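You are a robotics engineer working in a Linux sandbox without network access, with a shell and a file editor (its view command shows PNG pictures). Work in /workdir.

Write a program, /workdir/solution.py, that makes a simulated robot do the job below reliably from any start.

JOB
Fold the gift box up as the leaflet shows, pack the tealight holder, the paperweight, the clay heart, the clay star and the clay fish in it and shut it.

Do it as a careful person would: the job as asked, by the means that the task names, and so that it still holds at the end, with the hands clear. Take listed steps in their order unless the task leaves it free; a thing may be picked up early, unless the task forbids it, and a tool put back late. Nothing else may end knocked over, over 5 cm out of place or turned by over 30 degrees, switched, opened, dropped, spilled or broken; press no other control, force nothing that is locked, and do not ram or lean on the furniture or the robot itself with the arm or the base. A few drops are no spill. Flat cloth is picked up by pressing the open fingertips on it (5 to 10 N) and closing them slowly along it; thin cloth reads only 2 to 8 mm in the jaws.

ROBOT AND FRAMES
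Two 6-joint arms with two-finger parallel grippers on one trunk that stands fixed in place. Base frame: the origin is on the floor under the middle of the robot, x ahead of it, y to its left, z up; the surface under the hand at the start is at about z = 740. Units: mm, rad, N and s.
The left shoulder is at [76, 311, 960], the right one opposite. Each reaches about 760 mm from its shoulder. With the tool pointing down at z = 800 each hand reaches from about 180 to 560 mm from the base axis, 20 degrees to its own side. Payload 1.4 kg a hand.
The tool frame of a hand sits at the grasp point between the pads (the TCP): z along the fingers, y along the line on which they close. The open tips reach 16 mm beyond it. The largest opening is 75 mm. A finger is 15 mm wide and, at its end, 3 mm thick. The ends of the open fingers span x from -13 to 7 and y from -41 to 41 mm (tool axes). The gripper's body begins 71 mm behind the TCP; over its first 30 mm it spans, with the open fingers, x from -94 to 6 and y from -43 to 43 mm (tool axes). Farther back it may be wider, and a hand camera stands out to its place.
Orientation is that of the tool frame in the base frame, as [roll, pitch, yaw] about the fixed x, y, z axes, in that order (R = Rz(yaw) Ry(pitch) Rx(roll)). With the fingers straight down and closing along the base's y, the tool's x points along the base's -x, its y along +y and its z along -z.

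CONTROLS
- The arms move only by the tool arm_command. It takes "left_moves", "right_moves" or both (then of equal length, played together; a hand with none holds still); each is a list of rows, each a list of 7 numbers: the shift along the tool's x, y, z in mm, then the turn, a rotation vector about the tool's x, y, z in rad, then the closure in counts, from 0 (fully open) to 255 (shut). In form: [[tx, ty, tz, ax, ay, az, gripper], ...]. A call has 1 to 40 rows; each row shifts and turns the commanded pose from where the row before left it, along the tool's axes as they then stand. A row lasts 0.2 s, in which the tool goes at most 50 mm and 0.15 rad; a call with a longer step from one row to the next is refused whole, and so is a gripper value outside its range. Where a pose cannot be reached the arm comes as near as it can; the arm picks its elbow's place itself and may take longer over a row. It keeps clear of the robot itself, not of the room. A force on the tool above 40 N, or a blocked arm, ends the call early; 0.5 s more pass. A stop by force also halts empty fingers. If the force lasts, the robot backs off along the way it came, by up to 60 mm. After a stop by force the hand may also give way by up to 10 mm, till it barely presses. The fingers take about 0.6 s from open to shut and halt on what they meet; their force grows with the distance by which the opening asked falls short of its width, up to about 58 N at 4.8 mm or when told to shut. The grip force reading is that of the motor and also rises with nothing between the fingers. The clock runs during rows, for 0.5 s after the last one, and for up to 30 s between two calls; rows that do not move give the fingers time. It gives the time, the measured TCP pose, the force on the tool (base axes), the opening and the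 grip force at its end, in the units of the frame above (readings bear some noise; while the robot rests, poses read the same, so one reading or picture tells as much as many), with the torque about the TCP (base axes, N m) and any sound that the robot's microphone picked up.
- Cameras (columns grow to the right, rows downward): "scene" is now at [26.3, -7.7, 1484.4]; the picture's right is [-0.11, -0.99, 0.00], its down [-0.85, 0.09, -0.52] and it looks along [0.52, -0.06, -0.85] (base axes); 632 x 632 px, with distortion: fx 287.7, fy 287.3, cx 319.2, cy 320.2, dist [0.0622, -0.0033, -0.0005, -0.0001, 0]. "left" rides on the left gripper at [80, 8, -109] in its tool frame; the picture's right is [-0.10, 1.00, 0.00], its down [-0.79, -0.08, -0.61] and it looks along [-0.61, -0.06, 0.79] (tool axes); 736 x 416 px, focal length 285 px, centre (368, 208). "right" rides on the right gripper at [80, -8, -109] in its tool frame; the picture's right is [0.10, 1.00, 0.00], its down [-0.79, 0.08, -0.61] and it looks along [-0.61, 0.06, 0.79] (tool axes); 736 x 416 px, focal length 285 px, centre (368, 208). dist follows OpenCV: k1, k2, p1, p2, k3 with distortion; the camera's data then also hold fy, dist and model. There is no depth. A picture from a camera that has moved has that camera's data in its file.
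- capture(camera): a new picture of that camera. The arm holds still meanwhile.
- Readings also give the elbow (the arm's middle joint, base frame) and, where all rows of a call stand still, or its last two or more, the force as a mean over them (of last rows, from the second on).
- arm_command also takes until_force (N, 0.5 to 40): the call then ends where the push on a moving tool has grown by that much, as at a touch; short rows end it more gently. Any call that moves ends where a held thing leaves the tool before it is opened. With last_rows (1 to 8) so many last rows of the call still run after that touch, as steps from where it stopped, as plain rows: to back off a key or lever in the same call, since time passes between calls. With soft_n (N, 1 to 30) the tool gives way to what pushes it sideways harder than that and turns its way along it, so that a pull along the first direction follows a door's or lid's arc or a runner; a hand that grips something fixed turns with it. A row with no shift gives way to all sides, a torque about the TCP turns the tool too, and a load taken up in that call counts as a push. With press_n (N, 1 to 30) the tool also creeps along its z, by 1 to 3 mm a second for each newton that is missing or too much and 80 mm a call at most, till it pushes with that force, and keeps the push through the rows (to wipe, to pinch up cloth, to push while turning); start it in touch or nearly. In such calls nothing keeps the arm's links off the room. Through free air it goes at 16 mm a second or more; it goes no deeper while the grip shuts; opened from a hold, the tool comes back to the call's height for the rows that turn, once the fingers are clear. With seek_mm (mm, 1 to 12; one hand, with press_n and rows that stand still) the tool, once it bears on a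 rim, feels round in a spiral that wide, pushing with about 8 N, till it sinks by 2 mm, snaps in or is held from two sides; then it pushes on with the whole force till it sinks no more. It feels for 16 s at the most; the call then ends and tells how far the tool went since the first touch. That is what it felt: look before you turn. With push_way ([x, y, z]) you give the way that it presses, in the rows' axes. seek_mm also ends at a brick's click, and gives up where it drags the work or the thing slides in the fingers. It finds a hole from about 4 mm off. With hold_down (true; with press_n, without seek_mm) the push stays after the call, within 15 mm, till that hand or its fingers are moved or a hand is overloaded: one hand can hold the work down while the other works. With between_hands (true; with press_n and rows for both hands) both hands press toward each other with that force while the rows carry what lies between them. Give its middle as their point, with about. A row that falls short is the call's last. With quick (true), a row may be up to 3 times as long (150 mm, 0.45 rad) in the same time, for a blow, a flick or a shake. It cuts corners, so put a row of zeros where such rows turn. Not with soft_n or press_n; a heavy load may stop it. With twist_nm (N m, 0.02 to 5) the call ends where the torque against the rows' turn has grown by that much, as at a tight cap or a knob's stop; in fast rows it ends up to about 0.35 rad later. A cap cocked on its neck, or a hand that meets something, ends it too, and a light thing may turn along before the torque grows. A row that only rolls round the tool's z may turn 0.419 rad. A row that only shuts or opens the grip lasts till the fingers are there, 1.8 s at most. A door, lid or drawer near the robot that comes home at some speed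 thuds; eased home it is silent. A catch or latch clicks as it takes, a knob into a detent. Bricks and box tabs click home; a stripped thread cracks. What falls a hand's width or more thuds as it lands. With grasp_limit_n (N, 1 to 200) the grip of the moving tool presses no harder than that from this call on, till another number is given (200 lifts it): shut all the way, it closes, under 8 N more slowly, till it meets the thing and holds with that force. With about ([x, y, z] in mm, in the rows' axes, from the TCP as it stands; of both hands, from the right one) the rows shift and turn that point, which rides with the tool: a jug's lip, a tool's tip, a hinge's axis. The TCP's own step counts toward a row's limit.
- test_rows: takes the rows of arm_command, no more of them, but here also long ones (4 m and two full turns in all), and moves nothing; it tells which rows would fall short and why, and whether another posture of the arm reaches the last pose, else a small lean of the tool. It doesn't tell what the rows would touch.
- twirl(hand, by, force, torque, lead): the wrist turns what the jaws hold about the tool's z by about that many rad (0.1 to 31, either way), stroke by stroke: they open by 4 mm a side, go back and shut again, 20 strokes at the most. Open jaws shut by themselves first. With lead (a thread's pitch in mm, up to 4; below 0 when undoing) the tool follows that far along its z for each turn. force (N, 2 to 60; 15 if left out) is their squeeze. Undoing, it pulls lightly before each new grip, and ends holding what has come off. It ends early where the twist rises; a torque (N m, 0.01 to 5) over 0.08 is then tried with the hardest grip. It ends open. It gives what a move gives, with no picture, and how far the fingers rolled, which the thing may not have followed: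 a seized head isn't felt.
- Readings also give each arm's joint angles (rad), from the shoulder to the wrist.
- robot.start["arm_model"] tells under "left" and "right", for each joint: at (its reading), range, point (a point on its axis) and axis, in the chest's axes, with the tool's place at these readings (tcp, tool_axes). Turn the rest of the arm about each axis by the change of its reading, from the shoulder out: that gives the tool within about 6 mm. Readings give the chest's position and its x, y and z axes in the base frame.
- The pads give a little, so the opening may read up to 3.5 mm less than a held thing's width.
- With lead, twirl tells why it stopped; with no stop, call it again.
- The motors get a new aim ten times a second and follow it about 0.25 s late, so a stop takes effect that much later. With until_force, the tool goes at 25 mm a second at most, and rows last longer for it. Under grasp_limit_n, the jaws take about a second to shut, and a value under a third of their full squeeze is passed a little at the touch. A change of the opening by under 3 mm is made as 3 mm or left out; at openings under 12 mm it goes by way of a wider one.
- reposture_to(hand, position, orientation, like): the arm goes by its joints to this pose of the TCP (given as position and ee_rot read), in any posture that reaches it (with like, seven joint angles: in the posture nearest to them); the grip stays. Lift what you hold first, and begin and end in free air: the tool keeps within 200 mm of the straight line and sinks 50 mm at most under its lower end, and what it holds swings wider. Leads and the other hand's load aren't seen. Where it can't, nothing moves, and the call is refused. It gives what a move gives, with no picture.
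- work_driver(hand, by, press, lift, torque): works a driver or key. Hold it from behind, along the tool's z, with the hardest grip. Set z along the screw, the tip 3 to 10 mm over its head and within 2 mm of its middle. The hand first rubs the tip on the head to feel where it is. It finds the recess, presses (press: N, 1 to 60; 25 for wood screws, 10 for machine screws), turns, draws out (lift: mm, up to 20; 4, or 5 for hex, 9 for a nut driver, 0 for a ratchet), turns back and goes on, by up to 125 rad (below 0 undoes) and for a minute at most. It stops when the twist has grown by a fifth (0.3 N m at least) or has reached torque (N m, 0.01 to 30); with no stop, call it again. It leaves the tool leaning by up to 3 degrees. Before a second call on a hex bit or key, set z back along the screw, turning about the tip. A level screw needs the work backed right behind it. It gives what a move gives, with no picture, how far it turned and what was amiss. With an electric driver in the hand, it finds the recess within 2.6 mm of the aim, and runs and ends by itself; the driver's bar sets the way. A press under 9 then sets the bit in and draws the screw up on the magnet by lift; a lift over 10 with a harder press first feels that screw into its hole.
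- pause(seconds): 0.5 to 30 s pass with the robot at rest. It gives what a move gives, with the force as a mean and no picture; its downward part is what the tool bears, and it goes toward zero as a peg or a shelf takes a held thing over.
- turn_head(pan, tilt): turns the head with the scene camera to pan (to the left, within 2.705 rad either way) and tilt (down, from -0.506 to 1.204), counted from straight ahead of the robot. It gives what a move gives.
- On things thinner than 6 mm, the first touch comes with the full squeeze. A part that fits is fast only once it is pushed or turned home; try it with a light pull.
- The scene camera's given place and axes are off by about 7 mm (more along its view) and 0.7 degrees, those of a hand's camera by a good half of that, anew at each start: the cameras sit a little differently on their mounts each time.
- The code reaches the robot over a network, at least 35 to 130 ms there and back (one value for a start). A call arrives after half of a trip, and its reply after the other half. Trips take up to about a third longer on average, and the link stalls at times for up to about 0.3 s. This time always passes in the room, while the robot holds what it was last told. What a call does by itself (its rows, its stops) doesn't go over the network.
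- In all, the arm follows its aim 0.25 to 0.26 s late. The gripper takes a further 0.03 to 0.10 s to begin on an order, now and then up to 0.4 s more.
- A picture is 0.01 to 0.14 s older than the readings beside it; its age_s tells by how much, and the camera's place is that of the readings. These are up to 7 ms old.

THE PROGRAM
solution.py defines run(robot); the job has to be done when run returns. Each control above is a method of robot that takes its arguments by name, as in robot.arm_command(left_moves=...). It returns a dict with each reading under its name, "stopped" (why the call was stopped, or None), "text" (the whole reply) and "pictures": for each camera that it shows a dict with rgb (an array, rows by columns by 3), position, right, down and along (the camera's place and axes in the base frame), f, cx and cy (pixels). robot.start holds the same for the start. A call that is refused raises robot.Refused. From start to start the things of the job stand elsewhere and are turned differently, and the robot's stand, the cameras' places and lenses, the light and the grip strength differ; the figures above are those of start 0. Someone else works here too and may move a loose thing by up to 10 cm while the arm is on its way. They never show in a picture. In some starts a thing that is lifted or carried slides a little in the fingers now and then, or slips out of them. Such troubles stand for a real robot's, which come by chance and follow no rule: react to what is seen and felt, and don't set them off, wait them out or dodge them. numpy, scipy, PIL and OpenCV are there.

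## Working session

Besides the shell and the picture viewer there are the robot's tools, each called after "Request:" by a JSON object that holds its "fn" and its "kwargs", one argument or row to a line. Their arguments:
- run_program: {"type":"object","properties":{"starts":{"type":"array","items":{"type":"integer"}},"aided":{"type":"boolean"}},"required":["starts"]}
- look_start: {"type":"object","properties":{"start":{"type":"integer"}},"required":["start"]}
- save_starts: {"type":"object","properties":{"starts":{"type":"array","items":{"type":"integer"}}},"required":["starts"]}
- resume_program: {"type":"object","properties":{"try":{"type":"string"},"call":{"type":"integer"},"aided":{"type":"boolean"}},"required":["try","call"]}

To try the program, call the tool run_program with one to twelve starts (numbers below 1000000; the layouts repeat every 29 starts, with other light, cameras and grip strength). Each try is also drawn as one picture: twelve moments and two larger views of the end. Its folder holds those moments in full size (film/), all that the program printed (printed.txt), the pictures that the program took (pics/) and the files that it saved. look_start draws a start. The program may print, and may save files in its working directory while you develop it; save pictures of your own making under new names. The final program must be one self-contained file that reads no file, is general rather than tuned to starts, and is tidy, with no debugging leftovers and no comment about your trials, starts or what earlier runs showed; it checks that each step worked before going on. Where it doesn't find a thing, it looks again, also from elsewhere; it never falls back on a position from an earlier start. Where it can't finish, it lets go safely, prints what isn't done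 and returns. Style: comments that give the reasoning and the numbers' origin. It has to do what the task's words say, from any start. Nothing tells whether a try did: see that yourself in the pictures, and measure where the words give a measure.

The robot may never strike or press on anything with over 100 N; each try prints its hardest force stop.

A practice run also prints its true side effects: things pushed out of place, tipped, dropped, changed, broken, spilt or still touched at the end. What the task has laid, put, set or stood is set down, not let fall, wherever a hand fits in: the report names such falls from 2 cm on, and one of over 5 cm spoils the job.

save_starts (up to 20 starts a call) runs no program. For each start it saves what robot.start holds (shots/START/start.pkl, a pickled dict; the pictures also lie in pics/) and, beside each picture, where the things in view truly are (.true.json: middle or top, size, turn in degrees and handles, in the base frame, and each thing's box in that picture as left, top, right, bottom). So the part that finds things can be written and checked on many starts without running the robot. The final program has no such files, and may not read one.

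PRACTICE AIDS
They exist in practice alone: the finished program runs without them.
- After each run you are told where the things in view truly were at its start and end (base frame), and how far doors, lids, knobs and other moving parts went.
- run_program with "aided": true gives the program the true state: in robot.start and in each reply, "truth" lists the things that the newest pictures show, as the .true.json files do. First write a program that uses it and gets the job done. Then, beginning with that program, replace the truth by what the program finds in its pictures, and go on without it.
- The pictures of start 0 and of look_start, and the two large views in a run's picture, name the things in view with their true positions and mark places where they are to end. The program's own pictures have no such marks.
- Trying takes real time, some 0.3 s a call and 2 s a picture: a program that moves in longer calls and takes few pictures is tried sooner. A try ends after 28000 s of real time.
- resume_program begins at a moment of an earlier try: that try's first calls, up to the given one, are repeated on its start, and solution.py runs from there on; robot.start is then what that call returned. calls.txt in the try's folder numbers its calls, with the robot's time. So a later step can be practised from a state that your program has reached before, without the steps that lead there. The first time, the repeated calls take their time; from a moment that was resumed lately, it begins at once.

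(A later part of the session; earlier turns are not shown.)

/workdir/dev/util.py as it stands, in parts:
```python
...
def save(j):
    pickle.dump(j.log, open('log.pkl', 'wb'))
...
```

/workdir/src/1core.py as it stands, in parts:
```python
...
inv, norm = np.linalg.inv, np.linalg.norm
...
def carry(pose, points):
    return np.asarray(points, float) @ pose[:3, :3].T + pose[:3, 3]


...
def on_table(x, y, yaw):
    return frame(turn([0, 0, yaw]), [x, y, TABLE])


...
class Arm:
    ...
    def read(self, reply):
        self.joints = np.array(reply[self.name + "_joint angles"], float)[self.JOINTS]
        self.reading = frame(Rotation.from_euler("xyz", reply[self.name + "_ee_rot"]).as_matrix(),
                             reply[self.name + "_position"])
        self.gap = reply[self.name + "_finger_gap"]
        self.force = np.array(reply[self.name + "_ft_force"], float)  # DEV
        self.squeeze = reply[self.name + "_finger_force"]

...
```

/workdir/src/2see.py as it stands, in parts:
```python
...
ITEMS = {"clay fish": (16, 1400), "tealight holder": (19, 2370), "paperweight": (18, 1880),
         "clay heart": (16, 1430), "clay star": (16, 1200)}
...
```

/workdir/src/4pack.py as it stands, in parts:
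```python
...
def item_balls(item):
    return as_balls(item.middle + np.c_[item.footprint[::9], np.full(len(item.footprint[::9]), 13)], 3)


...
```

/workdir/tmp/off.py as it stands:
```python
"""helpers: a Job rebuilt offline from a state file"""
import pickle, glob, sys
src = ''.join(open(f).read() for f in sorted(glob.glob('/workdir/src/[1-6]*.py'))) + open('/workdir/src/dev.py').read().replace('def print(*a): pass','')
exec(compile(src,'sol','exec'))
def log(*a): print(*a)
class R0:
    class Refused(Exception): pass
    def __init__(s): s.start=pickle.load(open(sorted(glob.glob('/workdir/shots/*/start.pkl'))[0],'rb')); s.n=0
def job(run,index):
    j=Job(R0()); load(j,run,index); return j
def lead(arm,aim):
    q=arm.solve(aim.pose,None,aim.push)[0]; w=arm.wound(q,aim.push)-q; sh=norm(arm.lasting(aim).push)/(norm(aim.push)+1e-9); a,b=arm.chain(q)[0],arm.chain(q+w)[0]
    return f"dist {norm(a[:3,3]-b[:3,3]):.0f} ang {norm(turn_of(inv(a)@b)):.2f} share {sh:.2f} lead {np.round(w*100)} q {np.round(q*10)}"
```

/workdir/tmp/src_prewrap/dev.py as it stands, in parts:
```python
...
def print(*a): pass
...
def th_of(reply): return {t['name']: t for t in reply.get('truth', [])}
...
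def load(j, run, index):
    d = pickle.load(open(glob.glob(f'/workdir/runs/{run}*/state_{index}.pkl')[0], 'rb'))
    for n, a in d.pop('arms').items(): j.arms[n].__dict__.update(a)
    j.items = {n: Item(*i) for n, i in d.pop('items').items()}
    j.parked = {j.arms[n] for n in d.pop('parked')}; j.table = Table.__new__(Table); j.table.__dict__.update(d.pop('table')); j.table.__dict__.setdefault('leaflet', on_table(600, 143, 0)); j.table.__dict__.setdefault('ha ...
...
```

```bash
cd /workdir && sed -n '/== 19/,$p' runs/088_start363/out.txt | cut -c1-170 | grep -v "^    tuck" | head -40; echo; sed -n '/== 12/,/== 15/p' runs/088_start368/out.txt | grep "^ look" | cut -c1-120; sed -n '/== 21/,$p' runs/088_start368/out.txt | grep -v "!! miss" | cut -c1-190 | head -32
```

```text
== 19 pack the clay star (call 553, 1523 s, real 2123, near 360)
  item clay star left [702.4 329.2 740. ] [2.  1.4 0. ] 1.39 52 15 [ 0.7 -0.  -0.7] err [4.7 2.3]
  held 31.0 17.4 [-0.4 -0.4 -2.6]
  down 31.0 [ 1.5 -1.2 -5.7]
 look 1563 box [377.7  13.4] 0.0 err [-1.   0.5] 0.0 fit 0.000 
== 20 check the packing (call 566, 1563 s, real 2179, near 344)
== 21 shut the box (call 566, 1563 s, real 2179, near 999)
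  plan right 31.3 20.0 [ 0.4  0.5 -0.8]
    pushed r miss [ 0.1 -3.5 -5.9]  gap 0.0 0.0  lid=18.1 err [-2.   0.5] -1.0  
 look 1622 box [378.9  13.6] 0.5 err [-0.8  0.8] -0.5 fit 0.000 back=39() lid=7(5.6) flap=53(52.5) 
    pushed r miss [-1.5 -2.9 -5.4]  gap 0.0 0.9  lid=48.5 back=90.5 err [-0.8  0.8] -0.5  
    met l miss [-0.2 -0.6  0.6]  gap 53.1 0.4  flap=65.6 lid=57.0 err [-0.8  0.8] -0.5  r 33 in -1.4
    home l miss [-0.8 -1.5  0.3]  gap 32.8 0.1  flap=93.8 back=88.3 lid=82.0 err [-0.8 -2.1] -0.5 y 14 
    home l miss [ 1.3 -3.7  0.2]  gap 33.0 0.0  flap=89.4 nbe=89.4 lid=89.5 err [ 0.2 -4.1] -0.5 y 14 
    home l miss [ 1.9 -1.9 -9.5]  gap 32.8 0.0  err [ 0.2 -4.1] -0.5 y 14 
    home l miss [ 1.9 -1.8 -9.7]  gap 32.6 0.1  err [ 0.2 -4.1] -0.5 y 14 
    home l miss [  1.7  -1.9 -10.1]  gap 32.6 0.1  err [ 0.2 -4.1] -0.5 y 14 
    home l miss [  1.4  -1.7 -10.4]  gap 32.6 0.0  err [ 0.2 -4.1] -0.5 y 14 
    home l miss [  1.6  -1.2 -10.8]  gap 32.5 0.1  err [ 0.2 -4.1] -0.5 y 14 
    home l miss [  1.3  -1.3 -11.3]  gap 32.5 0.1  err [ 0.2 -4.1] -0.5 y 14 
 look 1687 box [379.   17.8] 0.8  fit 0.000 back=87() lid=90() flap=88(89.3) no: fish,older,eight,heart, star
    home l miss [-1.1  2.7 -9.9]  gap 33.0 0.0   y 18 
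    home l miss [ -1.    2.8 -10.3]  gap 32.8 0.1   y 18 
    home l miss [ -1.    3.  -10.6]  gap 32.8 0.1   y 18 
    home l miss [ -1.1   3.  -10.6]  gap 32.6 0.0   y 18 
    home l miss [ -1.2   3.2 -11.1]  gap 32.6 0.1   y 18 
    home l miss [ -1.2   3.5 -11.6]  gap 32.6 0.0   y 18 
 look 1713 box [379.1  17.7] 0.8  fit 0.000 back=87() lid=90() flap=88() no: fish,older,eight,heart, star
    home l miss [-2.7  1.1 -9.7]  gap 33.0 0.1   y 18 
    home l miss [ -2.5   1.2 -10.3]  gap 32.8 0.1   y 18 
    home l miss [ -2.8   0.9 -10.6]  gap 32.8 0.0   y 18 
    home l miss [ -2.9   1.2 -10.9]  gap 32.6 0.1   y 18 
    home l miss [ -2.9   1.4 -11.3]  gap 32.6 0.0   y 18 
    home l miss [ -2.8   1.9 -11.7]  gap 32.6 0.0   y 18 
 look 1740 box [379.1  17.6] 0.8  fit 0.000 back=87() lid=90() flap=88() no: fish,older,eight,heart, star
    home l miss [-1.3  1.6 -9.9]  gap 33.0 0.1   y 18 
    home l miss [ -1.    1.7 -10.2]  gap 32.8 0.1   y 18 
    home l miss [ -1.3   1.6 -10.6]  gap 32.8 0.1   y 18 
    home l miss [ -1.2   1.8 -10.9]  gap 32.6 0.1   y 18 
    home l miss [ -1.2   1.9 -11.1]  gap 32.6 0.1   y 18 

 look 945 box [380.5   7.2] -1.3 err [-0.4 -0.4] 0.7 fit 0.000 fw=7(8.9) 
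 look 990 box [380.8   7.1] -1.5 err [-0.1 -0.5] 0.5 fit 0.000 fw=93(92.5) 
 look 1038 box [380.7   7.3] -1.6 err [-0.2 -0.4] 0.4 fit 0.000 nw=40(13.2) 
 look 1093 box [380.7   7.2] -1.7 err [-0.1 -0.4] 0.3 fit 0.000 nw=91(68.2) 
 look 1139 box [380.8   7. ] -1.7 err [-0.1 -0.6] 0.3 fit 0.000 flap=9(10.1) 
 look 1181 box [380.9   6.8] -1.8 err [ 0.  -0.9] 0.2 fit 0.000 flap=55(53.4) 
== 21 shut the box (call 502, 1412 s, real 1994, near 999)
  plan right 17.8 20.0 [ 0.4  0.4 -0.8]
    pushed r miss [ 0.6 -1.  -7.2]  gap 0.0 42.8  lid=16.5 err [-1.7 -0.8] -0.9  
 look 1472 box [382.8   7.3] -0.8 err [-0.1 -0.3] 0.2 fit 0.000 back=37() lid=7(3.9) flap=54(52.7) 
    pushed r miss [  0.8   3.4 -13.7]  gap 0.0 42.8  lid=41.3 back=90.7 err [-0.1 -0.3] 0.2  
  lead left 22 [-0.  -0.7 -1.1] [-1.3  0.3  0.8]
  lead right 18 [ 0.   1.2 -1.5] [ 0.8 -1.2  0.9]
  !! 1499.1 stopped in row 8 (left hand): the held thing left the tool; the commanded pose is now the measured one []
    met l miss [  1.1   8.4 -14.2]  gap 52.8 4.3  flap=65.6 lid=44.8 nw=54.4 err [-1.1 -5.3] 0.2  r 48 in 14.1
    tuck l miss [  0.1  17.2 -18.5] x [-0.   1.5 -2. ] gap 50.8 9.5  flap=73.6 lid=46.9 err [-2.  -0.2] 1.2 y 11 r 43 in 16.5
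    tuck l miss [ -0.9  10.1 -15.2] x [-0.  2. -2.] gap 51.2 13.0  flap=70.8 lid=48.7 err [-2.  -0.7] 1.2 y 11 r 45 in 15.4
    tuck l miss [ -0.5   8.3 -13.8] x [-0.   2.3 -2. ] gap 51.6 15.3  err [-2.  -0.7] 1.2 y 11 r 44 in 16.0
    tuck l miss [ -0.    6.4 -13. ] x [-0.   2.3 -2. ] gap 52.0 16.2  err [-2.  -0.7] 1.2 y 11 r 44 in 16.4
    tuck l miss [  0.1   4.6 -12.5] x [-0.   2.1 -2. ] gap 52.0 17.0  err [-2.  -0.7] 1.2 y 11 r 43 in 16.3
    tuck l miss [ -0.1   2.5 -12.1] x [-0.   1.5 -2. ] gap 52.2 18.5  err [-2.  -0.7] 1.2 y 11 r 43 in 16.4
    tuck l miss [ -0.2   0.9 -11.9] x [-0.   0.7 -2. ] gap 52.2 19.2  err [-2.  -0.8] 1.2 y 11 r 43 in 16.4
    tuck l miss [ -0.4   0.5 -13. ] x [ 0.  -0.2 -2. ] gap 52.2 18.3  err [-2.  -0.8] 1.2 y 10 r 43 in 16.2
    tuck l miss [ -0.8   0.1 -13.4] x [ 0.  -1.3 -2. ] gap 52.0 17.7  back=87.8 err [-3.1 -1.6] 1.2 y 8 r 44 in 15.6
    tuck l miss [ -0.4   2.  -14.9] x [ 0.  -2.2 -2. ] gap 51.6 16.0  flap=69.1 err [-3.1 -2.1] 1.2 y 7 r 44 in 15.9
    tuck l miss [ -0.2   3.  -16.7] x [ 0. -3. -2.] gap 51.2 13.4  flap=70.7 err [-3.1 -2.8] 1.2 y 7 r 44 in 15.8
TROUBLE the flap does not go in
 look 1528 box [387.1  -1.3] -2.7 err [0.2 0.1] 0.3 fit 0.002 back=50(46.8) lid=24(28.4) flap=35(53.4) 
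    pushed r miss [ 0.4 -1.  -6.5]  gap 0.0 42.0  top=89.2 lid=49.4 inner=90.0 flap=53.3 nw=49.7 back=88.4 err [0.2 0.1] 0.3  
    met l miss [ 0.4  3.4 -4.1]  gap 56.8 1.1  flap=55.6 lid=51.8 nw=42.5 err [0.2 0.1] 0.3  r 44 in 7.9
  lead left 17 [-0.1 -1.1 -1.2] [-0.5  0.   1.8]
  lead right 6 [0.1 1.1 0. ] [ 0.  -0.4  0. ]
  !! 1559.3 stopped in row 5 (left hand): the held thing left the tool; the commanded pose is now the measured one []
    tuck l miss [-4.7  0.8 -7.5] x [ 0.  -0.4 -1.5] gap 51.4 3.1  flap=45.5 lid=55.5 err [-3.8  0. ] 1.3 y -2 r 37 in 19.4
    tuck l miss [-4.9 -0.8 -6.7] x [ 0. -1. -2.] gap 51.6 3.9  err [-3.8  0.1] 1.3 y -2 r 37 in 19.5
    tuck l miss [-4.9 -2.4 -6.2] x [ 0.1 -1.7 -2. ] gap 51.6 4.2  err [-3.8  0.1] 1.3 y -2 r 37 in 19.4
    tuck l miss [-4.5 -3.3 -6.1] x [ 0.1 -2.6 -2. ] gap 51.6 4.4  err [-3.8  0.3] 1.3 y -2 r 36 in 19.4
    tuck l miss [-4.8 -3.7 -6.2] x [ 0.2 -3.6 -2. ] gap 52.0 5.5  err [-3.8  0.6] 1.3 y -2 r 36 in 19.7
```

```bash
cd /workdir && cat > tmp/q.py <<'E'
exec(open('/workdir/tmp/off.py').read())
import os, collections
E=collections.defaultdict(list)
for d in sorted(glob.glob('runs/08[458]*')):
    if not os.path.exists(d+'/state_20.pkl'): continue
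    j=job(os.path.basename(d),20); L=pickle.load(open(d+'/log.pkl','rb'))
    shots=[r for c,s,r in L if c=='scene' and s['angles']['back']==0 and s['angles']['lid']==0]
    T=None
    for r in shots:
        t=th_of(r)
        if all(n in t for n in ITEMS) and 'gift box' in t and all(norm(np.array(t[n]['centre'][:2])-t['gift box']['centre'][:2])<110 and t[n]['centre'][2]<775 for n in ITEMS): T=t; break
    if not T: continue
    B=on_table(*T['gift box']['centre'][:2],np.radians(T['gift box']['yaw']+180))
    for n in ITEMS:
        it=j.items[n]; e=carry(inv(j.box),it.middle)[:2]; t=carry(inv(B),T[n]['centre'])[:2]; b=carry(inv(j.box),item_balls(it)[:,:3])
        E[n].append(np.r_[t,e-t,b[:,0].max()-t[0],t[0]-b[:,0].min(),b[:,1].max()-t[1],t[1]-b[:,1].min()])
        if d.endswith('088_start363'): print(n,T[n].get('size'),E[n][-1])
for n,v in E.items(): v=np.array(v); print(n,len(v),'\n  min',v.min(0),'\n  med',np.median(v,0),'\n  max',v.max(0))
E
python tmp/q.py; python - <<'E'
from PIL import Image
import glob
def near(run,t):
    c=[l.split() for l in open(f'runs/{run}/calls.txt') if 'capture' in l]
    f=sorted(glob.glob(f'runs/{run}/pics/*_scene.png')); import pickle
    L=[r for k,s,r in pickle.load(open(f'runs/{run}/log.pkl','rb'))]; K=[k for k,s,r in pickle.load(open(f'runs/{run}/log.pkl','rb'))]
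    i=min(range(len(c)),key=lambda i:abs(float(c[i][1])-t)); return Image.fromarray(L[i]['pictures'][K[i]]['rgb'])
W=Image.new('RGB',(1500,400))
for i,(r,t) in enumerate((('088_start363',1563),('088_start368',1038),('088_start368',1093))):
    W.paste(near(r,t).crop((240,280,490,480)).resize((500,400),Image.LANCZOS),(i*500,0))
W.save('tmp/v.png')
E
```

```text
clay fish [67.0, 33.0, 16.0] [  1.  -29.    4.6  -7.1  20.3   8.2  20.1  26.4]
tealight holder [55.0, 55.0, 19.0] [-53.  -43.    3.9  -0.8  29.3  21.7  25.2  28.8]
paperweight [49.0, 49.0, 18.0] [ 46.  -39.    0.8  -1.   20.3  15.7  18.1  22.4]
clay heart [51.0, 43.0, 16.0] [-46.   35.   -2.5  -0.9  17.8  19.7  22.2  24.3]
clay star [52.0, 50.0, 16.0] [55.  50.   1.5 -0.3 21.8 23.2 20.6 24.4]
clay fish 34 
  min [ -6.  -37.2  -0.3 -10.8   7.9   3.3   5.7  20.4] 
  med [ -2.  -30.    1.6   1.7  12.9   8.6  23.   25.4] 
  max [  2.  -21.    5.8   3.4  20.3  14.4  27.   28.9]
tealight holder 34 
  min [-54.5 -45.9   1.8  -2.3  26.3  18.1  20.1  22.7] 
  med [-51.6 -42.    3.5  -1.1  29.1  21.2  24.5  27.2] 
  max [-45.    4.1   5.7  -0.1  32.   23.4  28.4  29.8]
paperweight 34 
  min [ 43.2 -46.2  -2.   -2.3  16.3  15.7  16.8  17.5] 
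  med [ 46.1 -43.   -0.6  -0.8  18.7  19.7  20.1  21.5] 
  max [ 51.5 -39.    0.8   0.5  21.5  22.7  23.   24. ]
clay heart 34 
  min [-55.   24.2  -4.4  -5.3  14.5  15.2  13.7  15.2] 
  med [-50.2  33.4  -0.7  -0.7  21.5  23.3  19.7  21.1] 
  max [-3.8 44.9  5.2  3.7 26.8 27.1 25.3 27.8]
clay star 34 
  min [39.9 14.9 -2.4 -4.4 17.7 18.5 19.  20.2] 
  med [47.6 33.4  1.5 -1.8 23.1 23.  21.8 24.3] 
  max [55.  50.   4.5  1.5 27.7 27.3 24.9 27.3]
```

View /workdir/tmp/v.png

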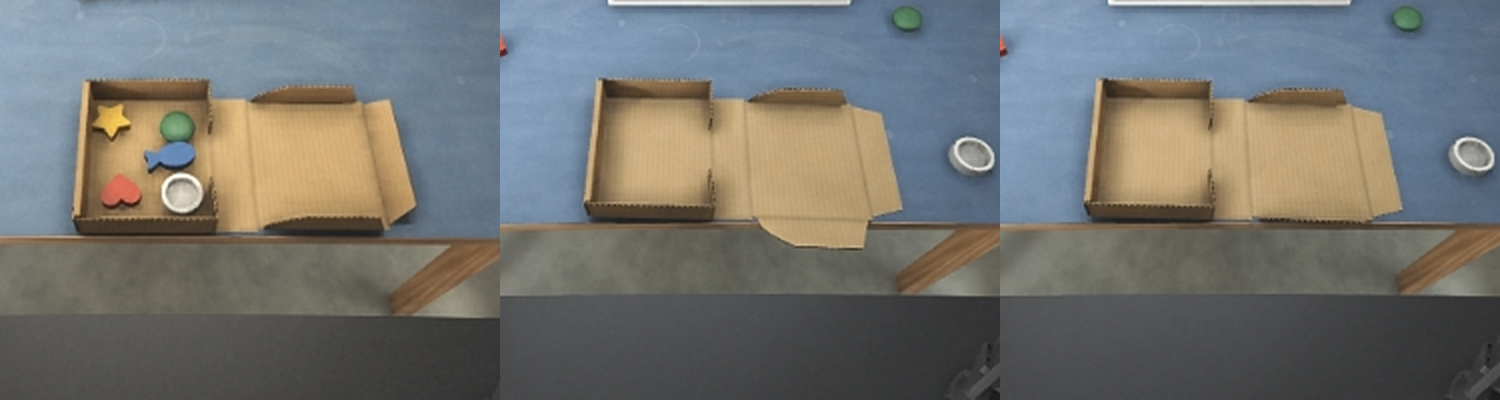

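```bash
cd /workdir; wc -l src/*.py; cat src/mk.sh; cat dev/s; cat tmp/off.py; cat tmp/ed.py
```

```text
   377 src/1core.py
   490 src/2see.py
   282 src/3station.py
   274 src/4pack.py
   506 src/5fold.py
   214 src/6lid.py
    13 src/7main.py
    66 src/dev.py
  2222 total
#!/bin/bash
# mk.sh [UPTO [RUN INDEX]]  dev build (EXP=file appends an experiment);   mk.sh final  -> clean solution.py
cd /workdir/src
if [ "$1" = final ]; then cat [1-7]*.py | grep -v '# DEV' > ../solution.py; exit; fi
{ cat [1-6]*.py dev.py; echo "UPTO = ${1:-None}"; [ -n "$2" ] && echo "FROM = ('$2', $3)" || echo "FROM = None"; [ -n "$EXP" ] && cat ../$EXP; } > ../solution.py
exit 0
#!/usr/bin/env python
"""s RUN: one summary per start"""
import sys, glob, re
for d in sorted(glob.glob(f'/workdir/runs/{sys.argv[1]}*'), key=lambda d: int(d.split('start')[1])):
    try: L = open(d + '/out.txt').read().split('\n')
    except OSError: print(d, 'no log'); continue
    out, step, looks, times = [], None, {}, ''
    for l in L:
        m = re.match(r'== (\d+) .*call (\d+), (\d+) s, real (\d+), near (-?\d+)', l)
        if m:
            if int(m[5]) < 0: out.append(f'{step}:near{m[5]}')
            step = int(m[1]); looks[step] = 0; times = f'{m[3]}s/{m[4]}r'
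        elif l.startswith(' look'):
            looks[step] += 1
            e = re.search(r'err \[ *(-?[\d.]+) +(-?[\d.]+) *\] (-?[\d.]+)', l)
            if e and (max(abs(float(e[1])), abs(float(e[2]))) > 3 or abs(float(e[3])) > 2.5): out.append(f'{step}:err{e[1]},{e[2]},{e[3]}')
        elif l.startswith('TROUBLE'): out.append(f'{step}:T[{l[8:48]}]')
        elif '!! miss' in l: out.append(f'{step}:miss')
        elif 'thud' in l: out.append(f'{step}:thud')
        elif 'left the tool' in l: out.append(f'{step}:left')
        elif l.startswith('== '): out.append(l[3:130])
    o = []
    for x in out:
        if o and o[-1][0] == x: o[-1][1] += 1
        else: o.append([x, 1])
    usual = {3: 1, 4: 1, 5: 2, 6: 2, 11: 5, 12: 2, 13: 2, 14: 2, 20: 2}
    print(d.split('_')[-1], times, 'looks', ' '.join(f'{k}:{v}' for k, v in looks.items() if k > 2 and v != usual.get(k, 1)), '|', ' '.join(x + (f'x{n}' if n > 1 else '') for x, n in o[:14] + o[14:][-1:]))
"""helpers: a Job rebuilt offline from a state file"""
import pickle, glob, sys
src = ''.join(open(f).read() for f in sorted(glob.glob('/workdir/src/[1-6]*.py'))) + open('/workdir/src/dev.py').read().replace('def print(*a): pass','')
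exec(compile(src,'sol','exec'))
def log(*a): print(*a)
class R0:
    class Refused(Exception): pass
    def __init__(s): s.start=pickle.load(open(sorted(glob.glob('/workdir/shots/*/start.pkl'))[0],'rb')); s.n=0
def job(run,index):
    j=Job(R0()); load(j,run,index); return j
def lead(arm,aim):
    q=arm.solve(aim.pose,None,aim.push)[0]; w=arm.wound(q,aim.push)-q; sh=norm(arm.lasting(aim).push)/(norm(aim.push)+1e-9); a,b=arm.chain(q)[0],arm.chain(q+w)[0]
    return f"dist {norm(a[:3,3]-b[:3,3]):.0f} ang {norm(turn_of(inv(a)@b)):.2f} share {sh:.2f} lead {np.round(w*100)} q {np.round(q*10)}"

def sub(f,a,b,c=1):
    f='/workdir/src/'+f; s=open(f).read(); assert a in s,(f,a[:60]); open(f,'w').write(s.replace(a,b) if c==0 else s.replace(a,b,c))
def span(f,a,b,new):
    f='/workdir/src/'+f; s=open(f).read(); i=s.index(a); k=s.index(b,i) if b else len(s); open(f,'w').write(s[:i]+new+s[k:])
```

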